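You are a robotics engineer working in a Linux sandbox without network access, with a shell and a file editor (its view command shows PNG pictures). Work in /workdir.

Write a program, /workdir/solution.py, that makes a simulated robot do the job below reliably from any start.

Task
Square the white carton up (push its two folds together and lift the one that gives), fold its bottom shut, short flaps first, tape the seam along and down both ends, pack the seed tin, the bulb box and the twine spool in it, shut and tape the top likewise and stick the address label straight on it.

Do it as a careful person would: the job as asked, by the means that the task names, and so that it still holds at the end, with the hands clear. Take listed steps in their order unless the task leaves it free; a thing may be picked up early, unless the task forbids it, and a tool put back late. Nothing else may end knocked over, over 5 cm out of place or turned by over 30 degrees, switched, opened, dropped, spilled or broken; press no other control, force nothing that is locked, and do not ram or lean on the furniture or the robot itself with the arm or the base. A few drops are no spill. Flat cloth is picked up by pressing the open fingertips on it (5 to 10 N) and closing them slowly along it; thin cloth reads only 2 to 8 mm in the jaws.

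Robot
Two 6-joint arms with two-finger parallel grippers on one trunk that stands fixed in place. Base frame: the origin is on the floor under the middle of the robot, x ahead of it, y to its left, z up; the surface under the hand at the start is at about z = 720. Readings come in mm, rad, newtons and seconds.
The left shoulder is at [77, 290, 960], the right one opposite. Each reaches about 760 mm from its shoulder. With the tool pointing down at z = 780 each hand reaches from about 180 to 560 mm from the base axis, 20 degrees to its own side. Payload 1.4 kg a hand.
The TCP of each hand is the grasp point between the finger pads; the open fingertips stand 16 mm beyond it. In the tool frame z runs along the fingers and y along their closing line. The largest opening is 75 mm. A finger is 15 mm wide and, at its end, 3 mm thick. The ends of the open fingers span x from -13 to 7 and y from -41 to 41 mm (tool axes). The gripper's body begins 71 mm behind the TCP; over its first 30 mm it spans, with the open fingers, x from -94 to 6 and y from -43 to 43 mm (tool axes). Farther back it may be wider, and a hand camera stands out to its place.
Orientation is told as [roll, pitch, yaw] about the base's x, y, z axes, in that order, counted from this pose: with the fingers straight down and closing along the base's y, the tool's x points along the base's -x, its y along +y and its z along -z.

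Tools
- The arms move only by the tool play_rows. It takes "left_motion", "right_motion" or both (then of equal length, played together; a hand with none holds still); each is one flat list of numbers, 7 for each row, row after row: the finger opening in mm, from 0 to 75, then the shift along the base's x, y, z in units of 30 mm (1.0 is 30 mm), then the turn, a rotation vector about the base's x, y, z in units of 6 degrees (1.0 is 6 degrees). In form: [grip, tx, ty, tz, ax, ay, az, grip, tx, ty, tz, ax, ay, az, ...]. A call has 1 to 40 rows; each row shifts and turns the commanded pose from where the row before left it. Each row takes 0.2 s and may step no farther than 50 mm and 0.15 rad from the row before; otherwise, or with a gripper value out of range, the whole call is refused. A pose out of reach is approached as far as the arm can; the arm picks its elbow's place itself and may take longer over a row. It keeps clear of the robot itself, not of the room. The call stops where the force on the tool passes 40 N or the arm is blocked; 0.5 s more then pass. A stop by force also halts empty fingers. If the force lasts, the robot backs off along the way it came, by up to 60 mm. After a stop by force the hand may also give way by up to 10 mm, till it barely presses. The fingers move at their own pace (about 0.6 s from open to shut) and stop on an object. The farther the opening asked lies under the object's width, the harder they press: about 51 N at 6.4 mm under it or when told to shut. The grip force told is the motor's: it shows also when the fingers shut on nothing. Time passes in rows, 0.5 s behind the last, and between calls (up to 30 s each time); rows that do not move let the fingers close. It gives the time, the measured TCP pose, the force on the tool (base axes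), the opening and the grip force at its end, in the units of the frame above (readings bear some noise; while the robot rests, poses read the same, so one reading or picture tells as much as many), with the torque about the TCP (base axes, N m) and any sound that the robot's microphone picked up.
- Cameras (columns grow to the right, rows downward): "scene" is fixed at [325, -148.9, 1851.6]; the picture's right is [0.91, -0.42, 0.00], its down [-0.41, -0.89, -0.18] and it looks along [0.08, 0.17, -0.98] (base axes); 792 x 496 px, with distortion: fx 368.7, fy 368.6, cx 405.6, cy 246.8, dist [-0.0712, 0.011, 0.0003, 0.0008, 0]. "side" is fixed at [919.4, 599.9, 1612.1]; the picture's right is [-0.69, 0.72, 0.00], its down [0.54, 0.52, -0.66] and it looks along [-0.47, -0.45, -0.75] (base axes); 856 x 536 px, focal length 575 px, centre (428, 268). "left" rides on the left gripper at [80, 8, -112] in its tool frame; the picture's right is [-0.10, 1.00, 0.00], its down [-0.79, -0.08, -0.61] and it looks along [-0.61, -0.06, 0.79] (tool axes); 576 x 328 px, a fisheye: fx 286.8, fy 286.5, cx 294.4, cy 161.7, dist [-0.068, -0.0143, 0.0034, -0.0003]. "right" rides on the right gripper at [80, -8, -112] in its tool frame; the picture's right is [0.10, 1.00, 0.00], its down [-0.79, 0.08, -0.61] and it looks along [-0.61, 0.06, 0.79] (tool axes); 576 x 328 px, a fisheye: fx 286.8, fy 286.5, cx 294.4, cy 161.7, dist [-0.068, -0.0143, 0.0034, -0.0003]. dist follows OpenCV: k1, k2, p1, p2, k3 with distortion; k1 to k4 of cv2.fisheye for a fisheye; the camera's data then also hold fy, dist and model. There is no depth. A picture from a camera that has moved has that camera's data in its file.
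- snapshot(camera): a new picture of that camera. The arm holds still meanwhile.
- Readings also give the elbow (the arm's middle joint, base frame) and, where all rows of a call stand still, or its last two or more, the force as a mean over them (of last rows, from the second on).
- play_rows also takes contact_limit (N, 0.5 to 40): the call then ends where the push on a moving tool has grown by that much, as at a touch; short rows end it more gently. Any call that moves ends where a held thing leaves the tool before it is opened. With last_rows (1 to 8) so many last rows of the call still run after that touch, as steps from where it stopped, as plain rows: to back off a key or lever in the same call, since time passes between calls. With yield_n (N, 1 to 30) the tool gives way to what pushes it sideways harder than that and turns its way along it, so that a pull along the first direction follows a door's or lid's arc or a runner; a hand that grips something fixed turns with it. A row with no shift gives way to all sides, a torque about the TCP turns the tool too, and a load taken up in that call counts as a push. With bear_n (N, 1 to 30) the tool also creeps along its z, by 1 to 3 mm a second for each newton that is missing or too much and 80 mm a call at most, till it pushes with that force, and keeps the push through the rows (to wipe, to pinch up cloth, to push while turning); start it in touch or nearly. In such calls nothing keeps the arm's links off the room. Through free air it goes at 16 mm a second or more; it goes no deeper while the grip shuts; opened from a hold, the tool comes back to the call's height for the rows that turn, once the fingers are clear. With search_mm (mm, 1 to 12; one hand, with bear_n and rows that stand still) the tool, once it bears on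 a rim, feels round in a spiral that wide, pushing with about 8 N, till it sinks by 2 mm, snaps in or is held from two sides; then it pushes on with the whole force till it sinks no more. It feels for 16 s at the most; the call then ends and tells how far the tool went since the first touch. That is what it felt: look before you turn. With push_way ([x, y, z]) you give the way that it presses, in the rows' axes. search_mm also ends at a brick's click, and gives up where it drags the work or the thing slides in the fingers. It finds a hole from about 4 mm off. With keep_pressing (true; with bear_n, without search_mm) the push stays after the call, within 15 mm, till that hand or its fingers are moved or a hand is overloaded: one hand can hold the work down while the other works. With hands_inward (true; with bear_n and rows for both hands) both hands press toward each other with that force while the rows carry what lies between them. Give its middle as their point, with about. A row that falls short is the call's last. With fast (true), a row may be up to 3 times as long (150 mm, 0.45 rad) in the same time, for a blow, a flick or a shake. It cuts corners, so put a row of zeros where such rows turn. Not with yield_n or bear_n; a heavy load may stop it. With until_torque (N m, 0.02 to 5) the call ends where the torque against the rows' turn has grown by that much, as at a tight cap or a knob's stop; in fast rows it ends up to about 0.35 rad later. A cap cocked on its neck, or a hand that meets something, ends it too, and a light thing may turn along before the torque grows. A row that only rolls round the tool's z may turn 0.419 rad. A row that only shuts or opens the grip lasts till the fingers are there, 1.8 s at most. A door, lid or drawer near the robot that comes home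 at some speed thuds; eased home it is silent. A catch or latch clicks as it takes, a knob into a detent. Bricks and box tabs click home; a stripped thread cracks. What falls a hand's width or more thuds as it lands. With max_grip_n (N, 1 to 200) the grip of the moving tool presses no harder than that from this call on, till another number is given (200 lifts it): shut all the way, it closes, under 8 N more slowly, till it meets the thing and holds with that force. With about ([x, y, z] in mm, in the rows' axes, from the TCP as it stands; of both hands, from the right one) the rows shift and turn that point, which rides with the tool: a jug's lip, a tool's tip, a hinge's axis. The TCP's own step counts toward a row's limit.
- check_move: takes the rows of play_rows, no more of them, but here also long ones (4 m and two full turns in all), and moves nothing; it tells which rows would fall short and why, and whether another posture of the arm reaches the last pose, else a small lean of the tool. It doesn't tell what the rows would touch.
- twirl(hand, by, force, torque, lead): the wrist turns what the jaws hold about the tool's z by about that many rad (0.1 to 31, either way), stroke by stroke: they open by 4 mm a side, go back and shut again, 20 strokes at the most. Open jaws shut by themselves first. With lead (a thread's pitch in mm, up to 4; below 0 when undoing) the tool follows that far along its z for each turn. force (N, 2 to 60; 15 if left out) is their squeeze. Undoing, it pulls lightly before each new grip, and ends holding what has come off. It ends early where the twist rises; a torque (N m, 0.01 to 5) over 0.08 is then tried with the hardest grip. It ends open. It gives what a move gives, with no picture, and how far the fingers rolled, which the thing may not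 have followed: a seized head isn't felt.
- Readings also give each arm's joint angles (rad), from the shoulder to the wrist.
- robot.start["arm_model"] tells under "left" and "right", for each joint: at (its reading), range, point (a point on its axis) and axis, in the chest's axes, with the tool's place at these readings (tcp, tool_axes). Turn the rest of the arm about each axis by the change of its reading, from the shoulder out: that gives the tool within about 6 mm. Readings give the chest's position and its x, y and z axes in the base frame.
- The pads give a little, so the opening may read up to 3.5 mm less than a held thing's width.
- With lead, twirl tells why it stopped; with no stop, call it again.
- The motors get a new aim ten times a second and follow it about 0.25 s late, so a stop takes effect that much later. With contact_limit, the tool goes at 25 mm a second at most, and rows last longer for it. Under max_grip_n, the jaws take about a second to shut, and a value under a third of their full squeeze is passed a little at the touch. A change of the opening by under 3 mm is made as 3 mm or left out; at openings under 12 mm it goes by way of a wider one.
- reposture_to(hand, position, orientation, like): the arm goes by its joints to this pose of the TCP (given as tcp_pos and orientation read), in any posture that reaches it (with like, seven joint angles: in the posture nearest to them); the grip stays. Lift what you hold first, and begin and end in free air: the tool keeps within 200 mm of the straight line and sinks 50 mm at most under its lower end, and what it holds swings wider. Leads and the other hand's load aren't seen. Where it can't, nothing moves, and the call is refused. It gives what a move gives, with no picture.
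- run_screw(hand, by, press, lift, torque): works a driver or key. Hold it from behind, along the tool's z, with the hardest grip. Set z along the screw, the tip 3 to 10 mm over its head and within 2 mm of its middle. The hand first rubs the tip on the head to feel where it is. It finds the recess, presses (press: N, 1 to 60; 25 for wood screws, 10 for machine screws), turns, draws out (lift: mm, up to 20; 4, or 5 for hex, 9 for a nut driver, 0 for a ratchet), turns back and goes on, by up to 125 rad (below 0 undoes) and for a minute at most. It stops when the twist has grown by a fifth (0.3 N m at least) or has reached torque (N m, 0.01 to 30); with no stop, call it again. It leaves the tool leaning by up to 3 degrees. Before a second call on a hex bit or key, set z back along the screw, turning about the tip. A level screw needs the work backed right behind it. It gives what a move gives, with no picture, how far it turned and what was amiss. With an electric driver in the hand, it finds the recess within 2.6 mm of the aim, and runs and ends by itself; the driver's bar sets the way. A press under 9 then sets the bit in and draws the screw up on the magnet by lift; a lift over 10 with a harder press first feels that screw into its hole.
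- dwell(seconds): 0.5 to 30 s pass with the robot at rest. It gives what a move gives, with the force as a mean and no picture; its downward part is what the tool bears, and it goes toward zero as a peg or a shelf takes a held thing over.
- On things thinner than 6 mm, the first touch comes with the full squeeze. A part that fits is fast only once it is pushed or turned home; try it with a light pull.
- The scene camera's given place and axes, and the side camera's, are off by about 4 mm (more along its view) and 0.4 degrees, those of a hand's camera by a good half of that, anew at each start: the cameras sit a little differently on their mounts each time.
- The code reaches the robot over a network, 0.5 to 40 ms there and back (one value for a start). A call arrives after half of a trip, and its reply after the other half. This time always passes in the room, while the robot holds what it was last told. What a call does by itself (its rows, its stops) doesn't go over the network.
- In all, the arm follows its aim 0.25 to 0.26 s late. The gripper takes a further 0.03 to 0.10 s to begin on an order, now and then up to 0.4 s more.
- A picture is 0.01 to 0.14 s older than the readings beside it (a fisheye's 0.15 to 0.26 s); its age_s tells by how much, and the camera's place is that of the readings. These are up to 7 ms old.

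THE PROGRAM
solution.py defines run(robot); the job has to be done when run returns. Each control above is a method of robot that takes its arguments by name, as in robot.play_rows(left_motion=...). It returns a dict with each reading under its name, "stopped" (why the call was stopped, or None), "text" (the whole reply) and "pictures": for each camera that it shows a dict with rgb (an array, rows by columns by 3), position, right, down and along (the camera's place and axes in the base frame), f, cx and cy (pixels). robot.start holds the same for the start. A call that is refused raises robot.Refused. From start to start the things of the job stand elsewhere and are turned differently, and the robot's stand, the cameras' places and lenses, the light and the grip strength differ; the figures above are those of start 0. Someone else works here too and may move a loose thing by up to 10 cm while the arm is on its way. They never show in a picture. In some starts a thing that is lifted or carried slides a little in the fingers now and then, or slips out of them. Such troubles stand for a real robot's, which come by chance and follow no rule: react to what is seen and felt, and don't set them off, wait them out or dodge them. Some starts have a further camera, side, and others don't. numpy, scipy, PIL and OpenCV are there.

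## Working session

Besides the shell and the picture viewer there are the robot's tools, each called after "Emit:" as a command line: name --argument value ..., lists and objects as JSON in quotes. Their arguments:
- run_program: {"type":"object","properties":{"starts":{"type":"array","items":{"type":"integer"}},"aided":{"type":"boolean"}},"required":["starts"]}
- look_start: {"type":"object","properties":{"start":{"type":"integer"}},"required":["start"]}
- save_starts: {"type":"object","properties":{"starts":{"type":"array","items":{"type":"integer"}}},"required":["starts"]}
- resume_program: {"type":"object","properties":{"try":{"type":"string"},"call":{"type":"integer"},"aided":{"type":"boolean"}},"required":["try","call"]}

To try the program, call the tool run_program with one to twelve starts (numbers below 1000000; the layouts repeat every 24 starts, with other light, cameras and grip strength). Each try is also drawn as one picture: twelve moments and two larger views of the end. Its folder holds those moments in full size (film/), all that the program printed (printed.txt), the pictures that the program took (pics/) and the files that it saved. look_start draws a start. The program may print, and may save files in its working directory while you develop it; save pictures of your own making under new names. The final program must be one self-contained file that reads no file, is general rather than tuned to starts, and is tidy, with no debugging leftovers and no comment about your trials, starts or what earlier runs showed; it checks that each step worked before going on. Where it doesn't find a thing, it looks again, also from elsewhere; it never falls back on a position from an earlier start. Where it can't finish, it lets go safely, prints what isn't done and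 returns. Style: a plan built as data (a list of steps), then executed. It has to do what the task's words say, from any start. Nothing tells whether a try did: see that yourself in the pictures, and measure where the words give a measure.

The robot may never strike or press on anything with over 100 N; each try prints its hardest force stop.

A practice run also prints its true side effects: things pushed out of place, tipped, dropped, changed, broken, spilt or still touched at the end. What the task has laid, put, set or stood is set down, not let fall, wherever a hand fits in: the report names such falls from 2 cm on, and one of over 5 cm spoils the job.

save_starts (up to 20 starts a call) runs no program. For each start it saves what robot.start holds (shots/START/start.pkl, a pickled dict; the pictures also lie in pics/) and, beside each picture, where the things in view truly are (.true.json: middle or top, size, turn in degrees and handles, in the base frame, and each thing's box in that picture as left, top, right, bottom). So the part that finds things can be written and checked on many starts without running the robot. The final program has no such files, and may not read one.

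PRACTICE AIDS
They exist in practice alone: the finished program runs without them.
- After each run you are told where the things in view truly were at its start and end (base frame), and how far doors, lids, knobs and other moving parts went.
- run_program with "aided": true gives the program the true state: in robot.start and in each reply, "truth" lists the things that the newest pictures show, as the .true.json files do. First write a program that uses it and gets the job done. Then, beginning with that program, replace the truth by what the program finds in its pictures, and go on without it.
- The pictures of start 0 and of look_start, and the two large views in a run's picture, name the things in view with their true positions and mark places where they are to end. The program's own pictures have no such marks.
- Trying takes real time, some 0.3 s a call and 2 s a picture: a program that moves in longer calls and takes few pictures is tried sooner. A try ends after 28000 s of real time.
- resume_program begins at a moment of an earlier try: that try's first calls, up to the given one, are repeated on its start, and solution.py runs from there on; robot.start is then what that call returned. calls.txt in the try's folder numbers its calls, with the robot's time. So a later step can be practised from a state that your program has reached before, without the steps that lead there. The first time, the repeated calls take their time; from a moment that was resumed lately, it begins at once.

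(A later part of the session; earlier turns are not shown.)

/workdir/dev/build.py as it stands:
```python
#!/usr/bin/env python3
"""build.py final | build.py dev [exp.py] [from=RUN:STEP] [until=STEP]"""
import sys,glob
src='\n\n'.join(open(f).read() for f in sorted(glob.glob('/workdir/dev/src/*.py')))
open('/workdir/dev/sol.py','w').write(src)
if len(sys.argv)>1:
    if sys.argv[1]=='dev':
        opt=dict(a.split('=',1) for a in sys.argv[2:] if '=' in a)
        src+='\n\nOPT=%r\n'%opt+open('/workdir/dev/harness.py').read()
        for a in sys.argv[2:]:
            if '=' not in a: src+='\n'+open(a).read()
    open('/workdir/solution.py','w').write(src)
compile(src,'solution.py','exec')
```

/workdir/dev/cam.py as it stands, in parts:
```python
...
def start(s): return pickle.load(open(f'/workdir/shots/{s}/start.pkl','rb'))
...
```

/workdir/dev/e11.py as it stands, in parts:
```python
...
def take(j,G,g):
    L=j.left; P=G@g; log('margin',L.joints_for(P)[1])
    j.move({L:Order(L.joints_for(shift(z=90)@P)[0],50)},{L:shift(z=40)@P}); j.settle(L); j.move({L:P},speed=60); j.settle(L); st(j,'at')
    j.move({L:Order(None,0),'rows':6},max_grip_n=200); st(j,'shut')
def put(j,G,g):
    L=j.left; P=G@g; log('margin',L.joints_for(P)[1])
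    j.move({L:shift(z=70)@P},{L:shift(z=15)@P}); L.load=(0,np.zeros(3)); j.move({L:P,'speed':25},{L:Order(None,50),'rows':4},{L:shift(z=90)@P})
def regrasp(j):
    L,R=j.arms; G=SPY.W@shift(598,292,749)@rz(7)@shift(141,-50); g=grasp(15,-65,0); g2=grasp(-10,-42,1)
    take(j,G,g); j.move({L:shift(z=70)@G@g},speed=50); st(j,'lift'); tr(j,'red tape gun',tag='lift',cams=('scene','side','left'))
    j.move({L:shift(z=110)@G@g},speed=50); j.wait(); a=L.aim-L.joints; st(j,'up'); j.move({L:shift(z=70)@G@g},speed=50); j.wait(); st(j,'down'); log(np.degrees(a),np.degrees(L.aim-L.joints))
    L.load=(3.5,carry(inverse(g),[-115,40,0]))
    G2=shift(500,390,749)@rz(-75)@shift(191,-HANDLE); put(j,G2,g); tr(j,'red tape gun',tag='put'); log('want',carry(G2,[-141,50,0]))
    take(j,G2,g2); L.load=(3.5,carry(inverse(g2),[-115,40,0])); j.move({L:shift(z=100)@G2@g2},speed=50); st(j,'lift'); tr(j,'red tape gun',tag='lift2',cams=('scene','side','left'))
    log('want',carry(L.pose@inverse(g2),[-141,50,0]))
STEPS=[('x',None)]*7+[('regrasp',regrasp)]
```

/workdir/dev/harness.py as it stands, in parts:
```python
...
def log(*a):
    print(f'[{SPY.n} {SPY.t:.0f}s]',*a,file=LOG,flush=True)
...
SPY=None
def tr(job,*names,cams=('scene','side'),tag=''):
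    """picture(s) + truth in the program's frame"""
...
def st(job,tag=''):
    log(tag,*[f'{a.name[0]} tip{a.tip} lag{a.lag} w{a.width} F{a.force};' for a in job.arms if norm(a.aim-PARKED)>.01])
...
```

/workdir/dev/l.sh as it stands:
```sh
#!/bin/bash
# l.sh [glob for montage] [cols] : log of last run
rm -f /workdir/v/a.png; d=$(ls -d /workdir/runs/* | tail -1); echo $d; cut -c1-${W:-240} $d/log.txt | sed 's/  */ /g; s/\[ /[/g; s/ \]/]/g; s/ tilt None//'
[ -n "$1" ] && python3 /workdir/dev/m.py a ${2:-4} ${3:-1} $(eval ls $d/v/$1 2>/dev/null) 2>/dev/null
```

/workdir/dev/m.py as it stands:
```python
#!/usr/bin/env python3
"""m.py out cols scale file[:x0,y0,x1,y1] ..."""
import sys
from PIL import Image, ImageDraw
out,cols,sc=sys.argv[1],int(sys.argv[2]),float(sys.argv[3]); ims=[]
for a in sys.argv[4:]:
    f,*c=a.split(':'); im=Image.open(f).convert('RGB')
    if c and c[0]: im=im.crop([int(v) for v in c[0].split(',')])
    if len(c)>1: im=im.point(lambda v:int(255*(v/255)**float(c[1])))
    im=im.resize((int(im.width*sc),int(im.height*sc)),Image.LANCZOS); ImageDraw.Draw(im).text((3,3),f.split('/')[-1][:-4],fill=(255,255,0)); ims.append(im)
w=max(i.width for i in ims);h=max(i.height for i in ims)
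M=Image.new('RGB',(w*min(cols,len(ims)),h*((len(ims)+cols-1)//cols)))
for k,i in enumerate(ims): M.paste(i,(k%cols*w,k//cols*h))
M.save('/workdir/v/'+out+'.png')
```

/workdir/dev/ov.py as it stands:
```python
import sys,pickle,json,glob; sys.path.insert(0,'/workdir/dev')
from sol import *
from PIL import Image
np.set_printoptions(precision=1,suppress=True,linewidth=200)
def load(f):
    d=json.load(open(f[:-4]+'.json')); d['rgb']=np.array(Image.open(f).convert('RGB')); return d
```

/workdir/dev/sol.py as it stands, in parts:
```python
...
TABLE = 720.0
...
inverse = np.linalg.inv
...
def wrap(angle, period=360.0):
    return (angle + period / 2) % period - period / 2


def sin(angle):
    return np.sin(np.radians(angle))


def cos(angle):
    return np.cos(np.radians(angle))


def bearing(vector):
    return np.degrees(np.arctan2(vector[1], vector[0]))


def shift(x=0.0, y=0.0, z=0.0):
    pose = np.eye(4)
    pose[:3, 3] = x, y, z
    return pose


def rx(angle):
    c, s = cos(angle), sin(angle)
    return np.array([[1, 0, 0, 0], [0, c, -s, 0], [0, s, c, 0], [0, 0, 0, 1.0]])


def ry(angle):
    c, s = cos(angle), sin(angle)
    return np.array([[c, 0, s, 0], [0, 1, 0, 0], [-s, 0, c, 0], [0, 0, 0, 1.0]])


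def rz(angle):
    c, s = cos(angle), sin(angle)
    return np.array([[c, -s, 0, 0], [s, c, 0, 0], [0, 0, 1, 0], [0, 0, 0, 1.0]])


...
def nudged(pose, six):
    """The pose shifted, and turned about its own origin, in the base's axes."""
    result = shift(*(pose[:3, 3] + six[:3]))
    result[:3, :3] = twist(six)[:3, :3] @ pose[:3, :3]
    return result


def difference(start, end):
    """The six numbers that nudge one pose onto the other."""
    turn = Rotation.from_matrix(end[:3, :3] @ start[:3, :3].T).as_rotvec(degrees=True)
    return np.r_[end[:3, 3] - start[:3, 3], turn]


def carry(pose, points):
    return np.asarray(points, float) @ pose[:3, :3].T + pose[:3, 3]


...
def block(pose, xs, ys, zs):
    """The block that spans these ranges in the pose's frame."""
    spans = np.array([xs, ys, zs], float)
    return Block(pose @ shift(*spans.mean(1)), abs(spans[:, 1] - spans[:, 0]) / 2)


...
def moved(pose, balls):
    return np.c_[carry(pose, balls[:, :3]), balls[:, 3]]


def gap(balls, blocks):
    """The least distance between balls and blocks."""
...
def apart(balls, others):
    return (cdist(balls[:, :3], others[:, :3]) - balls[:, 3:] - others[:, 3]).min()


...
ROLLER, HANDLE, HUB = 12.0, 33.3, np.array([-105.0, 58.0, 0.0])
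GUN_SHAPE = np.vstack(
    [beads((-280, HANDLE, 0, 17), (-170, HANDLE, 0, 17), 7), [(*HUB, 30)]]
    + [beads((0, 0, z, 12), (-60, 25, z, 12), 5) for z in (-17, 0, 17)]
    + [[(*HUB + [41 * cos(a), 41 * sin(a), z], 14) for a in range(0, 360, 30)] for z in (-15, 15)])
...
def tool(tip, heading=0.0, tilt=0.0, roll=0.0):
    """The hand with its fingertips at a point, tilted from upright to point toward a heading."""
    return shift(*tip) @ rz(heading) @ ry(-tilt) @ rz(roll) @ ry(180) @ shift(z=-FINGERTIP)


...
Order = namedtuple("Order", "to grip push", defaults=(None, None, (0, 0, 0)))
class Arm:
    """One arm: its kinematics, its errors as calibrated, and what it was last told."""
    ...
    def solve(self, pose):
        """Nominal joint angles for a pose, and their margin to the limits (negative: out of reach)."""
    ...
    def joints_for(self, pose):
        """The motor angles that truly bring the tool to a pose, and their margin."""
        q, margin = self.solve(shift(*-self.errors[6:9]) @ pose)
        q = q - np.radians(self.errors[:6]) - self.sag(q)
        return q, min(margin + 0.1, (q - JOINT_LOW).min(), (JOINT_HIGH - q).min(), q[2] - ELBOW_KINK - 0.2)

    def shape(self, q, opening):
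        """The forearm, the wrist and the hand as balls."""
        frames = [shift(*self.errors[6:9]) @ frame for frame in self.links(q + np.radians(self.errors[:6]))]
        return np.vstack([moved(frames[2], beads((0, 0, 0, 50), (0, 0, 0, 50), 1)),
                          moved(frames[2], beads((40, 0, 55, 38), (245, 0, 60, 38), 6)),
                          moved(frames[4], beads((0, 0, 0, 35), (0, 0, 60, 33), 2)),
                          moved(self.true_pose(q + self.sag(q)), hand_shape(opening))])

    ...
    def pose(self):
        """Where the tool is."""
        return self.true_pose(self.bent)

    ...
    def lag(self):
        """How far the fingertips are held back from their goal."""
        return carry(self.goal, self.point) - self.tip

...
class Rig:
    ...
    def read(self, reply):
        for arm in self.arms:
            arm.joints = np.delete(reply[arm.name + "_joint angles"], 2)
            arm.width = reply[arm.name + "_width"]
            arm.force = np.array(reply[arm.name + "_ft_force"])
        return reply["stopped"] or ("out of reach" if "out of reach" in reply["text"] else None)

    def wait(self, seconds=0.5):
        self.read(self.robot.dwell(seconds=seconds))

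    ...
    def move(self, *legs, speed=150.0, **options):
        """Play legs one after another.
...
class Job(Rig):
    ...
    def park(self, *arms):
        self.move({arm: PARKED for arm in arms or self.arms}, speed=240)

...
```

View /workdir/v/a.png

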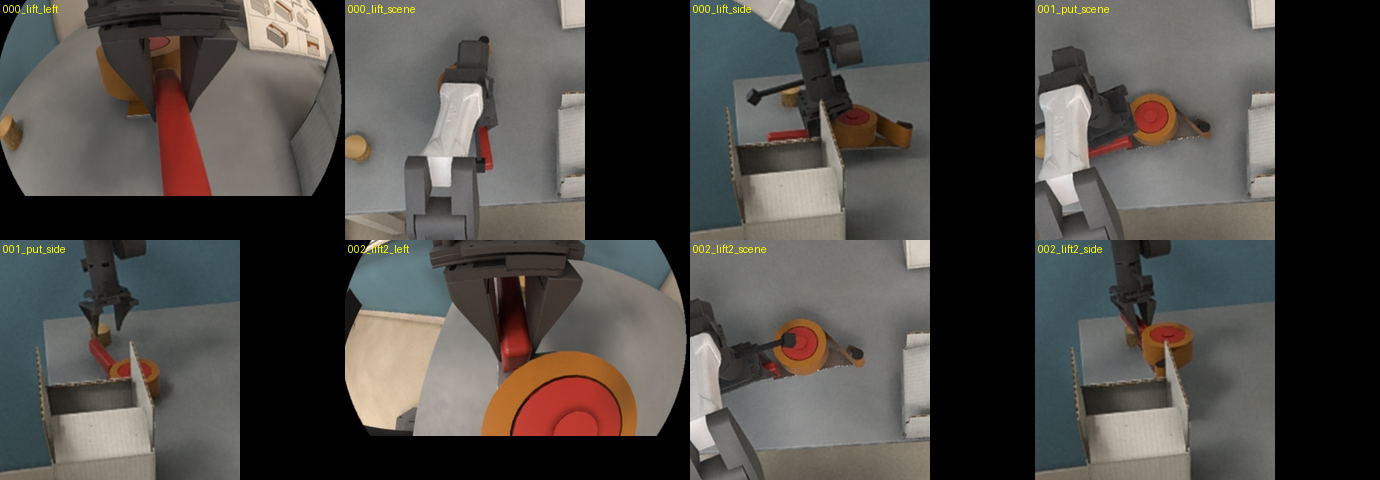

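```bash
cd /workdir
cat > dev/e12.py <<'EOF'
FOCUS=[560,220,790]; FOCUS_R=170
def grasp(phi,u,flip,deep=0): return shift(u-141,HANDLE,-deep)@rz(180*flip)@ry(-phi)@ry(180)
def gunat(D,s,z,th): return D@shift(s,0,z)@ry(-th)@rz(180)@rx(90)
def test(j):
    L,R=j.arms; g=grasp(-10,-42,1); L.load=(4.0,carry(inverse(g),[-125,42,0])); L.point=carry(inverse(g),[0,0,0])
    D=shift(570,150,TABLE)@rz(75); ex=D[:3,0]
    def go(s,z,th,fz=0,fs=0,speed=40,tag=None):
        j.move({L:Order(gunat(D,s,z,th)@g,push=fs*ex-fz*Z),'rows':2},speed=speed)
        G=inverse(D)@L.pose@inverse(g); log((s,z,th,fz,fs),'at',G[:3,3],'th',round(bearing([-G[0,0],-G[2,0]]),1),'F',L.force@D[:3,:3],L.width)
        if tag: tr(j,'red tape gun',tag=tag); log('   model',carry(L.pose@inverse(g),[-141,50,0]))
    j.move({L:shift(z=100)@L.goal}); j.move({L:L.joints_for(gunat(D,100,150,60)@g)[0]}); go(0,60,80,speed=100); go(0,25,80,tag='over')
    go(0,12,80,4,speed=15); go(20,12,80,4); go(40,12,80,4); go(70,12,80,4,tag='70'); go(100,12,80,4); go(100,12,100,4); go(100,12,115,4,tag='115'); go(100,12,125,4); go(100,12,135,4); go(100,14,145,4,tag='145'); go(115,14,145,4); go(130,60,120,0,tag='up'); go(160,150,80,0,tag='up')
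STEPS=[('x',None)]*8+[('test',test)]
EOF
python3 dev/build.py dev dev/e12.py from=050_start9:8
```

```text
(no output)
```

Emit:
resume_program --try "050_start9" --call 195 --aided true

```text
start 9: the program ran to its end; ended at 354 s after 29 calls; force stops 0; side effects: gc gun is still touched; picture: runs/051_start9/film.png
truly, at the start (base frame, mm): white carton middle [463.0, 48.0, 722.0], turned -80.0 degrees; seed tin middle [467.0, -377.0, 734.0], turned -94.0 degrees; white carton inside top [419.0, 40.0, 798.0], turned -80.0 degrees; bulb box middle [556.0, -482.0, 740.0], turned -179.0 degrees; twine spool middle [499.0, 547.0, 740.0], turned 79.0 degrees; address label middle [635.0, -251.0, 795.0], turned -99.0 degrees; red tape gun middle [598.0, 292.0, 749.0], turned 7.0 degrees
truly, at the end (base frame, mm): white carton middle [347.0, -76.0, 846.0], turned -103.0 degrees; seed tin middle [467.0, -377.0, 734.0], turned -94.0 degrees; white carton inside top [422.0, -94.0, 891.0], turned -103.0 degrees; bulb box middle [556.0, -482.0, 740.0], turned -179.0 degrees; twine spool middle [499.0, 547.0, 740.0], turned 79.0 degrees; address label middle [635.0, -251.0, 795.0], turned -99.0 degrees; red tape gun middle [614.0, 277.0, 1025.0], turned -99.0 degrees; white carton left bottom flap middle [436.0, -25.0, 914.0], turned to 57.8 degrees (shut 90.0, open 0.0); white carton left wall middle [445.0, 6.0, 846.0], turned to 86.2 degrees (shut 90.0, open 0.0); white carton right wall middle [396.0, -202.0, 846.0], turned to 86.2 degrees (shut 90.0, open 0.0); white carton right bottom flap middle [406.0, -172.0, 914.0], turned to 57.0 degrees (shut 90.0, open 0.0); white carton right top flap middle [396.0, -202.0, 762.0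], turned to -0.0 degrees (shut 90.0, open 0.0)
truly, parts that move: white carton left top flap turns from 90 (shut) to 0 (open) degrees: 0 at the start, 0 to 0 on the way, 0 at the end; white carton left wall turns from 90 (shut) to 0 (open) degrees: 87.4 at the start, 86.2 to 87.4 on the way, 86.2 at the end; white carton left bottom flap turns from 90 (shut) to 0 (open) degrees: 57.9 at the start, 57.8 to 57.9 on the way, 57.8 at the end; white carton back top flap turns from 90 (shut) to 0 (open) degrees: 1.7 at the start, 1.1 to 1.7 on the way, 1.1 at the end; white carton back wall turns from 90 (shut) to 0 (open) degrees: 92.6 at the start, 92.6 to 93.8 on the way, 93.8 at the end; white carton back bottom flap turns from 90 (shut) to 0 (open) degrees: -1.5 at the start, -1.5 to -1.3 on the way, -1.3 at the end; white carton front top flap turns from 90 (shut) to 0 (open) degrees: 1.2 at the start, 0.5 to 1.2 on the way, 0.5 at the end; white carton front bottom flap turns from 90 (shut) to 0 (open) degrees: -1.5 at the start, -1.5 to -1.4 on the way, -1.4 at the end
```

```bash
cd /workdir; dev/l.sh '*' 4 .8
```

```text
/workdir/runs/051_start9
[195 314s] == step 8 test
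[198 324s] (0, 60, 80, 0, 0) at [-0.8 0.5 60.6] th 79.5 F [0.8 -0.1 -0.9] 21.8
[199 325s] (0, 25, 80, 0, 0) at [2.7 0.3 24.] th 79.9 F [1.1 -0.7 -0.4] 21.8
[201 325s] #0 over | red tape gun [571.9 124.1 904.] yaw -99.0 tilt 91 [742.0, 1067.0] h[579. 158.1 993.]
[201 325s] model [565.6 128.6 891.6]
[202 327s] (0, 12, 80, 4, 0) at [3.7 12.3 0.2] th 80.1 F [0.4 -0.5 2.3] 21.8
[203 329s] (20, 12, 80, 4, 0) at [17.1 11.4 0.1] th 79.7 F [-1.1 1.4 0.8] 21.8
[204 330s] (40, 12, 80, 4, 0) at [36.1 12.9 -0.1] th 79.4 F [-1.1 4.2 1.1] 21.8
[205 331s] (70, 12, 80, 4, 0) at [64.8 12.3 -0.8] th 79.4 F [-2.3 5.8 0.9] 21.8
[207 331s] #1 70 | red tape gun [582. 188.1 881.] yaw -107.0 tilt 90 [718.0, 1043.0] h[591. 221.1 969.]
[207 331s] model [574.6 191.8 866.9]
[208 333s] (100, 12, 80, 4, 0) at [95.4 12.3 -1.1] th 79.4 F [-2.8 4.5 0.6] 21.8
[209 335s] (100, 12, 100, 4, 0) at [100.8 8.8 -0.5] th 98.9 F [0.8 -1.4 1.4] 21.8
[210 337s] (100, 12, 115, 4, 0) at [100.8 7.8 1.1] th 114.1 F [1.2 3. 1.8] 21.8
[212 337s] #2 115 | red tape gun [572. 141.1 841.] yaw 74.0 tilt 90 [675.0, 1007.0] h[565.9 120.1 933.]
[212 337s] model [565.2 148.8 829.4]
[213 339s] (100, 12, 125, 4, 0) at [103. 8.2 1.5] th 123.7 F [1.5 4.9 3.3] 21.8
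[214 341s] (100, 12, 135, 4, 0) at [96.3 -2.9 4.2] th 130.8 F [0.9 2.9 2.5] 21.8
[215 342s] (100, 14, 145, 4, 0) at [95.5 -11.2 27.2] th 141.5 F [1.4 4.7 8.1] 21.8
[217 342s] #3 145 | red tape gun [572.9 94.1 807.] yaw 70.0 tilt 97 [660.0, 954.0] h[548.9 36.2 878.]
[217 342s] model [566.7 103.4 795.9]
[218 343s] (115, 14, 145, 4, 0) at [98.2 -17.6 29.] th 141.4 F [-3.4 -1.5 -0.1] 21.8
[219 348s] (130, 60, 120, 0, 0) at [130.8 -1.9 62.7] th 120.4 F [-0.7 -4.2 -6.5] 21.8
[221 348s] #4 up | red tape gun [582. 156.1 888.] yaw 72.0 tilt 92 [724.0, 1053.0] h[571. 126.1 978.]
[221 348s] model [576.5 165.1 878.9]
[222 354s] (160, 150, 80, 0, 0) at [163. 2. 145.5] th 80.8 F [-2.8 5.8 -6.5] 21.8
[224 354s] #5 up | red tape gun [608.1 278.1 1025.] yaw -99.0 tilt 91 [863.0, 1188.0] h[615.1 310.1 1114.]
[224 354s] model [604.4 281.8 1012.7]
[224 354s] == end 9
```

View /workdir/v/a.png

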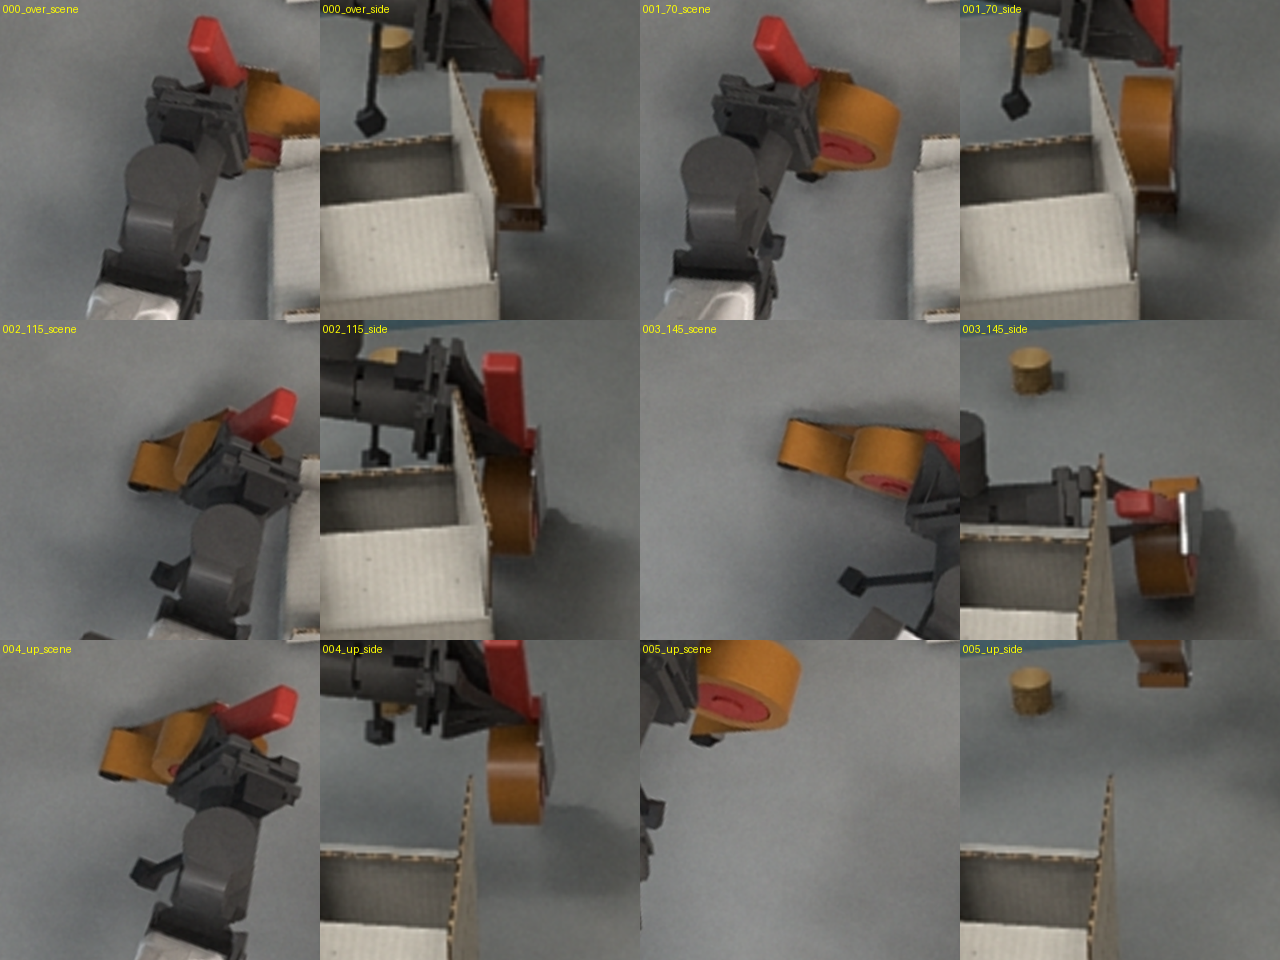

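```bash
cd /workdir
python3 - <<'EOF'
s=open('dev/e11.py').read()
s=s[:s.index('def regrasp')]+'''def regrasp(j):
    L,R=j.arms; G=SPY.W@shift(598,292,749)@rz(7)@shift(141,-50); g=grasp(15,-65,0); g2=grasp(-10,-42,1)
    take(j,G,g); L.load=(4,carry(inverse(g),[-125,42,0])); j.move({L:shift(z=70)@G@g},speed=50); st(j,'lift')
    G2=shift(530,405,749)@rz(-62)@shift(191,-HANDLE); put(j,G2,g); tr(j,'red tape gun',tag='put'); log('want',carry(G2,[-141,50,0]))
    take(j,G2,g2); L.load=(4,carry(inverse(g2),[-125,42,0])); j.move({L:shift(z=150)@G2@g2},speed=50); st(j,'lift')
def test(j):
    global FOCUS,FOCUS_R
    FOCUS=[500,100,770]; FOCUS_R=170
    L,R=j.arms; g=grasp(-10,-42,1); L.point=carry(inverse(g),[0,0,0])
    D=shift(520,20,TABLE)@rz(90); ex=D[:3,0]
    H=lambda z:tool((520,-135,TABLE+z),50,35)
    j.move({R:Order(R.joints_for(H(100))[0],0)},{R:H(25)},{R:Order(H(6),push=-12*Z),'speed':20})
    def go(s,z,th,fz=0,fs=0,speed=40,tag=None):
        j.move({L:Order(gunat(D,s,z,th)@g,push=fs*ex-fz*Z),'rows':2},speed=speed)
        G=inverse(D)@L.pose@inverse(g); log((s,z,th,fz,fs),'at',G[:3,3],'th',round(bearing([-G[0,0],-G[2,0]]),1),'F',L.force@D[:3,:3],L.width)
        if tag: tr(j,'red tape gun','inside',tag=tag); log('   model',carry(L.pose@inverse(g),[-141,50,0]))
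    j.move({L:L.joints_for(gunat(D,100,150,40)@g)[0]}); go(0,60,45,speed=100); go(0,30,45)
    go(0,10,45,5,speed=15); go(20,10,45,5); go(40,10,45,5); go(70,10,45,5,tag='70'); go(120,10,45,5); go(120,10,90,4); go(120,10,115,4,tag='115'); go(120,10,122,4); go(135,10,122,4,tag='122'); go(150,60,100,0,tag='up'); go(160,150,80,0,tag='up')
STEPS=[('x',None)]*4+[('regrasp',regrasp),('test',test)]
'''
open('dev/e12.py','w').write(s)
EOF
python3 dev/build.py dev dev/e12.py from=025_start9:4
```

```text
(no output)
```

Emit:
resume_program --try "025_start9" --call 60 --aided true

```text
start 9: the program ran to its end; ended at 187 s after 61 calls; force stops 0; side effects: gc carton back is still touched; gc gun is still touched; picture: runs/052_start9/film.png
truly, at the start (base frame, mm): white carton middle [463.0, 48.0, 722.0], turned -80.0 degrees; seed tin middle [467.0, -377.0, 734.0], turned -94.0 degrees; white carton inside top [419.0, 40.0, 798.0], turned -80.0 degrees; bulb box middle [556.0, -482.0, 740.0], turned -179.0 degrees; twine spool middle [499.0, 547.0, 740.0], turned 79.0 degrees; address label middle [635.0, -251.0, 795.0], turned -99.0 degrees; red tape gun middle [598.0, 292.0, 749.0], turned 7.0 degrees
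truly, at the end (base frame, mm): seed tin middle [467.0, -377.0, 734.0], turned -94.0 degrees; white carton inside top [487.0, 91.0, 802.0], turned -92.0 degrees; bulb box middle [556.0, -482.0, 740.0], turned -179.0 degrees; twine spool middle [499.0, 547.0, 740.0], turned 79.0 degrees; address label middle [635.0, -251.0, 795.0], turned -99.0 degrees; red tape gun middle [526.0, 150.0, 1029.0], turned -78.0 degrees; white carton right wall middle [525.0, -88.0, 722.0], turned to 2.0 degrees (shut 90.0, open 0.0); white carton back wall middle [526.0, -58.0, 729.0], turned to 178.0 degrees (shut 90.0, open 0.0); white carton right bottom flap middle [440.0, -85.0, 722.0], turned to 0.0 degrees (shut 90.0, open 0.0); white carton back bottom flap middle [438.0, -55.0, 729.0], turned to 0.0 degrees (shut 90.0, open 0.0); white carton right top flap middle [610.0, -91.0, 722.0], turned to 0.0 degrees (shut 90.0, open 0.0); white carton back top flap middle [615.0, -61.0, 729.0], turned to 0.0 degrees (shut 90.0, open 0.0); label feeder middle [660.0, -255.0, 757.0], turned -99.0 degrees; white carton front bottom flap middle [443.0, 95.0, 725.0], turned to 0.0 degrees (shut 90.0, open 0.0); white carton front top flap middle [621.0, 89.0, 725.0], turned to 0.0 degrees (shut 90.0, open 0.0); white carton left wall middle [533.0, 122.0, 733.0], turned to 2.0 degrees (shut 90.0, open 0.0)
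truly, parts that move: white carton left wall turns from 90 (shut) to 0 (open) degrees: 2 at the start, 2 to 2 on the way, 2 at the end; white carton left bottom flap turns from 90 (shut) to 0 (open) degrees: 0 at the start, 0 to 0 on the way, 0 at the end; white carton left top flap turns from 90 (shut) to 0 (open) degrees: 0 at the start, 0 to 0 on the way, 0 at the end; white carton front bottom flap turns from 90 (shut) to 0 (open) degrees: 0 at the start, 0 to 0 on the way, 0 at the end; white carton front top flap turns from 90 (shut) to 0 (open) degrees: 0 at the start, 0 to 0 on the way, 0 at the end; white carton back wall turns from 90 (shut) to 0 (open) degrees: 178 at the start, 178 to 178 on the way, 178 at the end; white carton back bottom flap turns from 90 (shut) to 0 (open) degrees: 0 at the start, 0 to 0 on the way, 0 at the end; white carton back top flap turns from 90 (shut) to 0 (open) degrees: 0 at the start, 0 to 0 on the way, 0 at the end
```

```bash
cd /workdir; dev/l.sh '*' 4 .8
```

```text
/workdir/runs/052_start9
[60 90s] == step 4 regrasp
[60 90s] margin 0.8556447813636416
[72 105s] at l tip[533.6 268.4 734.] lag[0.1 0.8 -0.4] w49.6 F[-0.9 -0.6 1.1];
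[73 107s] shut l tip[534.2 268.9 734.] lag[-0.4 0.3 -0.5] w21.8 F[-0.1 -1. 3.9];
[74 110s] lift l tip[532.4 269.2 797.4] lag[1.3 -0. 6.1] w21.8 F[0.4 -0.3 -8.2];
[74 110s] margin 0.62503282835606
[78 117s] #0 put | red tape gun [566.2 370.1 749.] yaw -61.0 tilt 0 [720.0, 778.0] h[506.3 444.2 749.]
[78 117s] want [568.2 368.7 749.]
[78 117s] margin 0.32426698488237604
[94 141s] at l tip[536.1 396.3 733.] lag[-1. -0.8 0.2] w49.8 F[7. 3.3 -2.2];
[95 142s] shut l tip[534.7 396.1 732.8] lag[0.4 -0.6 0.4] w21.8 F[6.4 3.1 -0.6];
[96 146s] lift l tip[533.6 395.7 879.2] lag[1.6 -0.1 4.1] w21.8 F[0.1 -0.3 -6.4];
[96 146s] == step 5 test
[99 160s] (0, 60, 45, 0, 0) at [3.1 13.7 44.1] th 45.7 F [2.3 4.7 -1.2] 21.8
[100 162s] (0, 30, 45, 0, 0) at [5. 5.6 20.8] th 45.9 F [1.3 -0.6 -0.2] 21.8
[101 163s] (0, 10, 45, 5, 0) at [2.7 -4. 14.2] th 45.3 F [1.7 3.2 5.5] 21.8
[102 165s] (20, 10, 45, 5, 0) at [15.2 -0.9 15.4] th 45.0 F [-2.9 -2.1 -3.7] 21.8
[103 166s] (40, 10, 45, 5, 0) at [35.4 -0.8 16.2] th 44.8 F [-3.4 -2.6 -1.7] 21.8
[104 167s] (70, 10, 45, 5, 0) at [65.9 -1. 16.5] th 44.5 F [-1.8 -2.7 -1.] 21.8
[106 167s] #1 70 | inside [480.9 92.2 802.] yaw -92.0 | red tape gun [525. 152.2 881.] yaw -88.0 tilt 92 [729.0, 1034.0] h[523.1 231.2 934.]
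[106 167s] model [520.4 151.3 871.]
[107 170s] (120, 10, 45, 5, 0) at [115.8 -1.8 17.] th 44.4 F [-2. -3.5 -2.1] 21.8
[108 174s] (120, 10, 90, 4, 0) at [114.9 -7.4 15.4] th 88.5 F [2.5 2.7 2.4] 21.8
[109 177s] (120, 10, 115, 4, 0) at [114.4 -9.5 16.6] th 113.8 F [3.1 2.9 3.2] 21.8
[111 177s] #2 115 | inside [480.9 92.2 802.] yaw -92.0 | red tape gun [529.8 26.2 857.] yaw 80.0 tilt 94 [689.0, 1024.0] h[523.8 4.2 949.]
[111 177s] model [525.5 31.9 845.4]
[112 178s] (120, 10, 122, 4, 0) at [115.2 -7.6 16.6] th 121.0 F [3.8 1.9 2.7] 21.8
[113 179s] (135, 10, 122, 4, 0) at [128.2 -4.3 17.9] th 121.9 F [-4.8 -2.6 -1.4] 21.8
[115 179s] #3 122 | inside [480.9 92.2 802.] yaw -92.0 | red tape gun [525.8 24.2 840.] yaw 84.0 tilt 93 [676.0, 1005.0] h[520.8 -10.8 929.]
[115 179s] model [521.5 31.2 831.1]
[116 183s] (150, 60, 100, 0, 0) at [146.8 -5.5 67.5] th 100.0 F [-2.8 -4.2 -6.] 21.8
[118 183s] #4 up | red tape gun [525.9 87.2 927.] yaw 72.0 tilt 93 [764.0, 1091.0] h[520.9 88.2 1022.] | inside [480.9 92.2 802.] yaw -92.0 
[118 183s] model [522.8 93.2 917.7]
[119 187s] (160, 150, 80, 0, 0) at [161. 1.5 150.3] th 80.4 F [-1. -0.3 -7.9] 21.8
[121 187s] #5 up | inside [480.9 92.2 802.] yaw -92.0 | red tape gun [520. 151.2 1029.] yaw -78.0 tilt 92 [866.0, 1193.0] h[517. 185.2 1118.]
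[121 187s] model [517.8 155.3 1017.7]
[121 187s] == end 6
```

View /workdir/v/a.png

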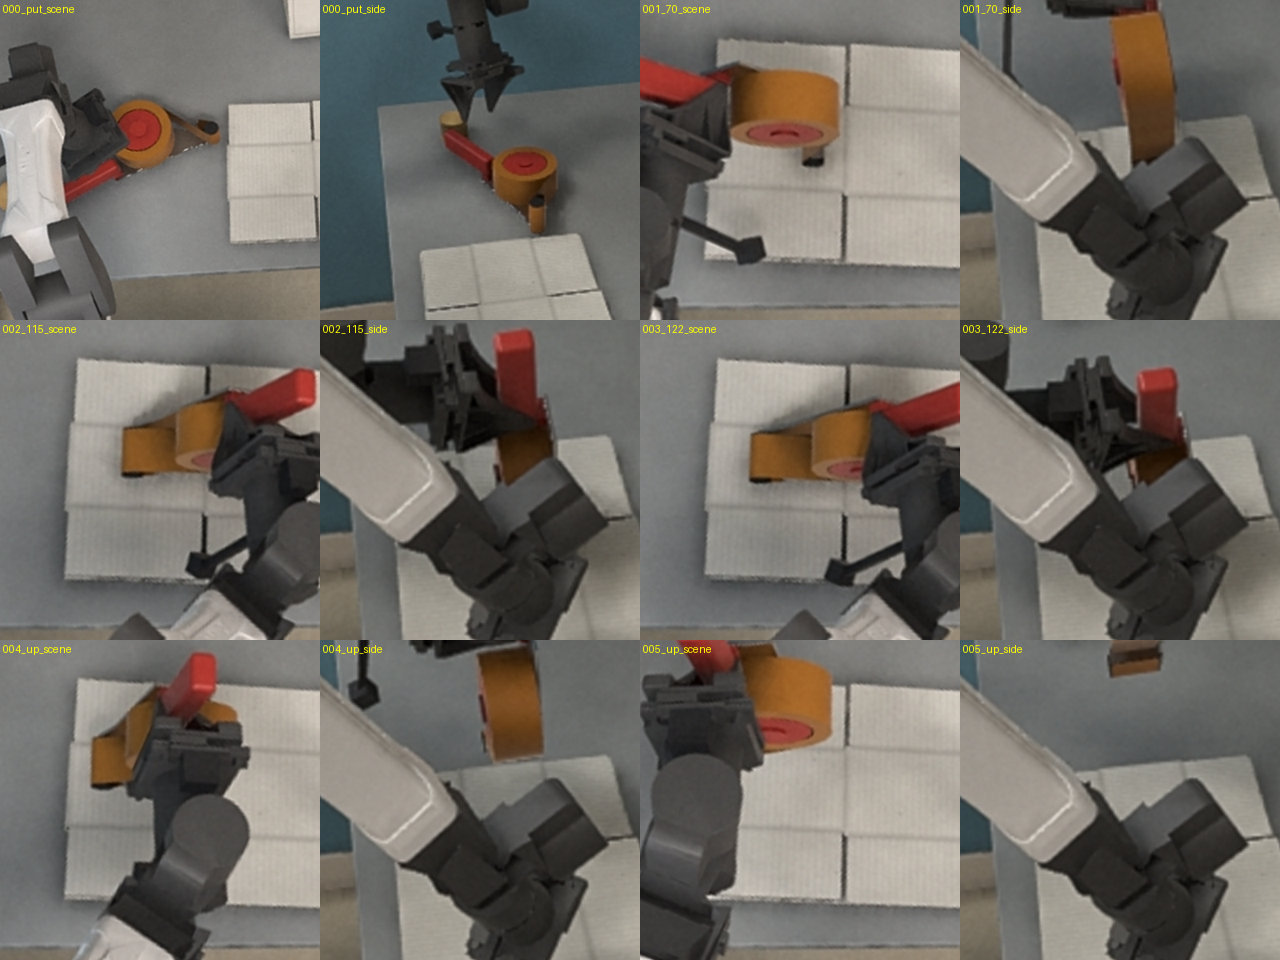

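```bash
cd /workdir
cat > dev/s3.py <<'EOF'
from ov import *
import itertools
L,R=Arm('left',1),Arm('right',-1)
def grasp(phi,u,flip): return shift(u-141,HANDLE,0)@rz(180*flip)@ry(-phi)@ry(180)
def gun(D,s,z,th): return D@shift(s,0,z)@ry(-th)@rz(180)@rx(90)
BODY=[block(np.eye(4),(-100,153),(-400,400),(800,955))]
g=grasp(-10,-42,1)
for (cx,cy),psi in itertools.product(((470,-30),(470,40),(510,0)),(35,45,55,70)):
    m=9
    for top in (824,899):
        D=shift(cx,cy,top)@rz(psi)
        for s,z,th in ((-130,-45,80),(-110,12,80),(-40,12,80),(119,0,30),(119,-45,30),(119,-45,55)):
            q,k=L.solve(gun(D,s,z,th)@g); m=min(m,k,gap(L.shape(q,21),BODY)/100)
    out=[]
    for th1 in (55,70,90):
        obs={}
        for top in (824,899):
            D=shift(cx,cy,top)@rz(psi); o=[]
            for s,z in ((-135,-45),(-110,12),(-60,12)):
                G=gun(D,s,z,th1); o+=[moved(G,GUN_SHAPE),L.shape(L.solve(G@g)[0],21)]
            obs[top]=np.vstack(o)
        res=[]
        for s,b,t in itertools.product((-10,20,50,80),range(30,91,10),range(45,81,10)):
            sc=9;dd=999;kk=9
            for top in (899,824):
                D=shift(cx,cy,top)@rz(psi); q,k=R.solve(D@shift(s,15)@tool((0,0,0),b,t,0)); kk=min(kk,k)
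                if k<0.12: sc=-9;break
                S=R.shape(q,0); d=apart(S,obs[top]); dd=min(dd,d); sc=dd
            res.append((round(float(sc)),round(float(kk),2),s,b,t))
        out.append((th1,max(res)))
    print(cx,cy,psi,round(m,2),out)
EOF
cd dev; time python3 s3.py
```

```text
470 -30 35 0.14 [(55, (12, 0.33, 80, 60, 55)), (70, (30, 0.48, 80, 60, 65)), (90, (27, 0.23, 50, 70, 75))]
470 -30 45 0.59 [(55, (9, 0.24, 80, 60, 75)), (70, (10, 0.23, 50, 60, 75)), (90, (1, 0.23, 20, 60, 75))]
470 -30 55 0.6 [(55, (-7, 0.24, 80, 50, 65)), (70, (-2, 0.41, 50, 50, 65)), (90, (-9, 0.1, -10, 60, 55))]
470 -30 70 0.31 [(55, (-9, 0.02, 80, 40, 55)), (70, (-9, 0.02, 80, 40, 55)), (90, (-9, 0.02, 80, 40, 55))]
470 40 35 0.08 [(55, (9, 0.41, 80, 60, 75)), (70, (34, 0.39, 80, 60, 65)), (90, (43, 0.41, 80, 60, 75))]
470 40 45 0.46 [(55, (9, 0.2, 80, 60, 75)), (70, (13, 0.2, 80, 60, 75)), (90, (20, 0.28, 50, 60, 75))]
470 40 55 0.58 [(55, (-7, 0.31, 80, 50, 75)), (70, (-3, 0.36, 50, 50, 65)), (90, (-9, 0.09, 50, 50, 55))]
470 40 70 0.36 [(55, (-9, 0.07, 20, 40, 45)), (70, (-9, 0.07, 20, 40, 45)), (90, (-9, 0.07, 20, 40, 45))]
510 0 35 -0.49 [(55, (9, 0.34, 80, 60, 75)), (70, (23, 0.34, 80, 60, 75)), (90, (24, 0.34, 80, 60, 75))]
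510 0 45 0.38 [(55, (-4, 0.35, 80, 50, 75)), (70, (3, 0.15, 50, 50, 55)), (90, (0, 0.34, 50, 50, 75))]
510 0 55 0.67 [(55, (-9, 0.09, 50, 50, 75)), (70, (-9, 0.09, 50, 50, 75)), (90, (-9, 0.09, 50, 50, 75))]
510 0 70 0.43 [(55, (-9, 0.06, -10, 40, 55)), (70, (-9, 0.06, -10, 40, 55)), (90, (-9, 0.06, -10, 40, 55))]
real	0m3.141s
user	0m3.216s
sys	0m0.032s
```

```bash
cd /workdir
cat > dev/e13.py <<'EOF'
FOCUS=[480,30,860]; FOCUS_R=220
def pinch(C,a,p,corner=90,out=0,up=-8,grip=None):
    return Order(C@rx(90)@shift(-a.side*105)@ry(90-corner)@shift(0,-97,up)@tool((0,0,0),90,90-p)@shift(z=-out),grip)
def seam(j,tag='look'):
    T=tr(j,'angles','inside',tag=tag); t=T['white carton inside']
    return SPY.W@shift(*t['top'][:2],TABLE+176.5)@rz(wrap(t['yaw']-40,180)+40)
def turn(j):
    C=shift(436.8,1.7,TABLE+126)@rz(-89)@rx(180); G=shift(490,30,TABLE+126)@rz(38-180)@rx(180)
    j.move({a:Order(a.joints_for(pinch(C,a,-25,out=60).to)[0],40) for a in j.arms},{**{a:pinch(C,a,-25) for a in j.arms},'speed':50})
    j.move({**{a:Order(None,0) for a in j.arms},'rows':6},max_grip_n=25)
    for a in j.arms: a.load=(0.85,np.array([0,0,100.]))
    j.move(*[{a:pinch(shift(z=8)@nudged(C,difference(C,G)*u),a,-25) for a in j.arms} for u in np.linspace(0,1,7)],speed=60); st(j); log([a.joints_for(a.goal)[1] for a in j.arms])
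    for a in j.arms: a.load=(0,np.array([0,0,100.]))
    j.move({a:pinch(G,a,-25) for a in j.arms},{**{a:Order(None,40) for a in j.arms},'rows':3},speed=30); j.move({a:pinch(G,a,-35,out=60) for a in j.arms}); j.park(); seam(j)
def onflap(D,side,b,r,along=0,f=1):
    # side: direction (in D) of the wall; returns point + push
    W=D@rz(side); half,dz,k=((105,-3.5,4.2),(75,0,5.9))[side//90%2]
    n=np.array([cos(b),0,sin(b)]); p=np.array([half-r*sin(b),along,dz+r*cos(b)])+3*n
    return carry(W,p),-W[:3,:3]@n*k*min(max(b,0),0.43*b+6)/r*f*(b>0)
def fold(j):
    L,R=j.arms; D=seam(j); h=bearing(D[:,0]); loc=lambda a:carry(inverse(D),a.tip)
    def rep(tag): log(tag,loc(L),L.lag@D[:3,:3],loc(R),R.lag@D[:3,:3]); tr(j,'angles','inside',tag=tag)
    def near(b): p,f=onflap(D,180,b,50,10); return Order(tool(p,h,55),0,f)
    def far(b,r=58,extra=0): p,f=onflap(D,0,b,r,5); return Order(tool(p,h-90,30)@shift(y=-38),75,f-extra*Z)
    L.point=np.array([0,38,16.]); log(carry(inverse(D),carry(far(0).to,L.point)))
    j.move({a:Order(a.joints_for(shift(z=50)@o.to)[0],o.grip) for a,o in ((L,far(-20)),(R,near(-30)))},{L:far(-18),R:near(-20)}); 
    j.move(*[{L:far(b),R:near(c)} for b,c in ((0,0),(15,20),(30,40),(45,60),(55,80),(65,98))],speed=50); rep('half')
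    j.move({L:far(75,62)},{L:far(85,67,2)},{L:far(93,67,3)},speed=40); rep('both')
    def right(b,r=58): p,f=onflap(D,270,b,r,0); return Order(tool(p,h+50,60),0,f)
    j.move({R:shift(*D[:3,:3]@[-60,0,100])@near(90).to},{R:shift(*D[:3,:3]@[-40,-20,45])@right(-20).to},{R:right(-15)}); rep('out')
    j.move(*[{R:right(b)} for b in (0,15,30,45)],speed=40); rep('r45')
    j.move(*[{R:right(b)} for b in (60,75,90)],speed=40); rep('r90')
    def left(b,r=58): p,f=onflap(D,90,b,r,0); return Order(tool(p,h-80,55),0,f)
    L.point=16*Z
    j.move({L:shift(z=100)@L.goal},{L:Order(shift(z=45)@left(-20).to,0)},{L:left(-15)}); rep('out')
    j.move(*[{L:left(b)} for b in (0,15,30,45,60,75,90)],speed=40); rep('l90')
    j.wait(20)
    j.move(*[{L:left(b)._replace(push=0*Z),R:right(b)._replace(push=0*Z)} for b in (70,50,30,15)],speed=60); j.move({a:shift(z=40)@a.goal for a in j.arms}); j.park(); seam(j)
STEPS=[('x',None)]*6+[('turn',turn),('fold',fold)]
EOF
python3 dev/build.py dev dev/e13.py from=045_start9:6
```

```text
(no output)
```

Emit:
resume_program --try "045_start9" --call 116 --aided true

```text
start 9: the program ran to its end; ended at 186 s after 2 calls; force stops 0; side effects: gc carton left bottom is still touched; gc carton right bottom is still touched; picture: runs/053_start9/film.png
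truly, at the start (base frame, mm): white carton middle [463.0, 48.0, 722.0], turned -80.0 degrees; seed tin middle [467.0, -377.0, 734.0], turned -94.0 degrees; white carton inside top [419.0, 40.0, 798.0], turned -80.0 degrees; bulb box middle [556.0, -482.0, 740.0], turned -179.0 degrees; twine spool middle [499.0, 547.0, 740.0], turned 79.0 degrees; address label middle [635.0, -251.0, 795.0], turned -99.0 degrees; red tape gun middle [598.0, 292.0, 749.0], turned 7.0 degrees
truly, at the end (base frame, mm): white carton middle [369.0, 0.0, 846.0], turned -89.0 degrees; seed tin middle [467.0, -377.0, 734.0], turned -94.0 degrees; white carton inside top [446.0, 1.0, 891.0], turned -89.0 degrees; bulb box middle [556.0, -482.0, 740.0], turned -179.0 degrees; twine spool middle [499.0, 547.0, 740.0], turned 79.0 degrees; address label middle [635.0, -251.0, 795.0], turned -99.0 degrees; white carton right bottom flap middle [448.0, -106.0, 931.0], turned to 0.5 degrees (shut 90.0, open 0.0); white carton left bottom flap middle [445.0, 107.0, 931.0], turned to 0.7 degrees (shut 90.0, open 0.0); white carton right wall middle [448.0, -106.0, 846.0], turned to 89.6 degrees (shut 90.0, open 0.0); white carton left wall middle [445.0, 107.0, 846.0], turned to 89.6 degrees (shut 90.0, open 0.0); white carton front bottom flap middle [369.0, 0.0, 935.0], turned to 0.2 degrees (shut 90.0, open 0.0); white carton back bottom flap middle [523.0, 1.0, 935.0], turned to 0.4 degrees (shut 90.0, open 0.0); white carton back wall middle [523.0, 1.0, 846.0], turned to 90.4 degrees (shut 90.0, open 0.0); white carton right top flap middle [448.0, -106.0, 762.0], turned to -0.0 degrees (shut 90.0, open 0.0); white carton front top flap middle [370.0, 0.0, 758.0], turned to 1.2 degrees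 (shut 90.0, open 0.0); white carton back top flap middle [522.0, 1.0, 758.0], turned to 1.5 degrees (shut 90.0, open 0.0)
truly, parts that move: white carton left bottom flap turns from 90 (shut) to 0 (open) degrees: 0.8 at the start, 0.7 to 0.8 on the way, 0.7 at the end; white carton right bottom flap turns from 90 (shut) to 0 (open) degrees: 0.5 at the start, 0.5 to 0.5 on the way, 0.5 at the end; white carton left wall turns from 90 (shut) to 0 (open) degrees: 88.5 at the start, 88.5 to 89.6 on the way, 89.6 at the end; white carton right wall turns from 90 (shut) to 0 (open) degrees: 88.5 at the start, 88.5 to 89.6 on the way, 89.6 at the end; white carton front bottom flap turns from 90 (shut) to 0 (open) degrees: 0.2 at the start, 0.2 to 0.2 on the way, 0.2 at the end; white carton back bottom flap turns from 90 (shut) to 0 (open) degrees: 0.4 at the start, 0.4 to 0.4 on the way, 0.4 at the end; white carton back wall turns from 90 (shut) to 0 (open) degrees: 91.5 at the start, 90.4 to 91.5 on the way, 90.4 at the end; white carton left top flap turns from 90 (shut) to 0 (open) degrees: 0 at the start, 0 to 0 on the way, 0 at the end
EXC
```

```bash
cd /workdir; dev/l.sh '00[1-9]*' 6 .6
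```

```text
/workdir/runs/053_start9
[116 177s] == step 6 turn
[118 186s] EXC ['File "solution.py", line 383, in follow', 'path = np.array([self.aim] + self.leg(self.aim, self.aim if order.to is None else order.to, count))', 'File "solution.py", line 371, in leg', 'raise Failed(f"the {self.name} hand c
```

View /workdir/v/a.png

```text
The path /workdir/v/a.png does not exist. Please provide a valid path.
```

```bash
cd /workdir; cat > dev/s4.py <<'EOF'
from ov import *
L,R=Arm('left',1),Arm('right',-1)
def pinch(C,a,p,corner=90,out=0,up=-8,grip=None):
    return C@rx(90)@shift(-a.side*105)@ry(90-corner)@shift(0,-97,up)@tool((0,0,0),90,90-p)@shift(z=-out)
np.set_printoptions(precision=2)
for c in ((460,0),(490,30)):
  for a in (L,R):
    for p in (-10,-20,-30,-40,-50):
        print(c,a.name,p,np.array([a.solve(pinch(shift(*c,TABLE+134)@rz(h-180)@rx(180),a,p))[1] for h in (90,75,60,50,38)]),np.degrees(a.solve(pinch(shift(*c,TABLE+134)@rz(38-180)@rx(180),a,p))[0]).round())
EOF
cd dev; python3 s4.py
```

```text
(460, 0) left -10 [ 0.17  0.04 -0.29 -0.56 -0.87] [ 26.  61.  19.  91.  86. -25.]
(460, 0) left -20 [ 0.46  0.44  0.34  0.08 -0.25] [ 25.  59.  19.  83.  81. -26.]
(460, 0) left -30 [0.72 0.75 0.71 0.64 0.35] [ 23.  43.  50.  60.  76. -26.]
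(460, 0) left -40 [0.98 1.05 1.03 0.97 0.84] [ 21.  32.  72.  40.  71. -25.]
(460, 0) left -50 [1.07 1.09 1.2  1.28 1.11] [ 19.  25.  89.  21.  65. -23.]
(460, 0) right -10 [0.17 0.21 0.2  0.18 0.14] [ 36.  28.  72.  80. 100.  88.]
(460, 0) right -20 [0.46 0.41 0.32 0.23 0.11] [ 41.  28.  71.  82. 110.  93.]
(460, 0) right -30 [0.72 0.61 0.42 0.27 0.07] [ 45.  30.  70.  84. 120.  99.]
(460, 0) right -40 [ 0.98  0.8   0.52  0.29 -0.  ] [ 50.  33.  68.  88. 129. 105.]
(460, 0) right -50 [ 1.07  0.84  0.61  0.28 -0.11] [ 53.  37.  66.  94. 138. 113.]
(490, 30) left -10 [ 0.1  -0.14 -0.53 -0.8  -1.12] [ 22.  62.  19.  90.  85. -30.]
(490, 30) left -20 [ 0.44  0.39  0.12 -0.15 -0.5 ] [ 20.  60.  19.  83.  80. -30.]
(490, 30) left -30 [0.73 0.73 0.66 0.47 0.09] [ 18.  52.  35.  68.  74. -30.]
(490, 30) left -40 [1.   1.04 0.99 0.91 0.66] [ 16.  38.  63.  45.  68. -29.]
(490, 30) left -50 [1.1  1.15 1.29 1.21 1.05] [ 14.  30.  81.  26.  62. -26.]
(490, 30) right -10 [-0.12  0.03  0.07  0.05  0.01] [ 37.  40.  52.  87. 100.  89.]
(490, 30) right -20 [ 0.33  0.31  0.21  0.12 -0.02] [ 41.  41.  51.  89. 110.  93.]
(490, 30) right -30 [ 0.64  0.53  0.34  0.17 -0.07] [ 45.  43.  50.  92. 120.  98.]
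(490, 30) right -40 [ 0.92  0.74  0.45  0.2  -0.15] [ 49.  46.  47.  97. 129. 105.]
(490, 30) right -50 [ 1.07  0.84  0.55  0.2  -0.28] [ 53.  51.  42. 104. 138. 112.]
```

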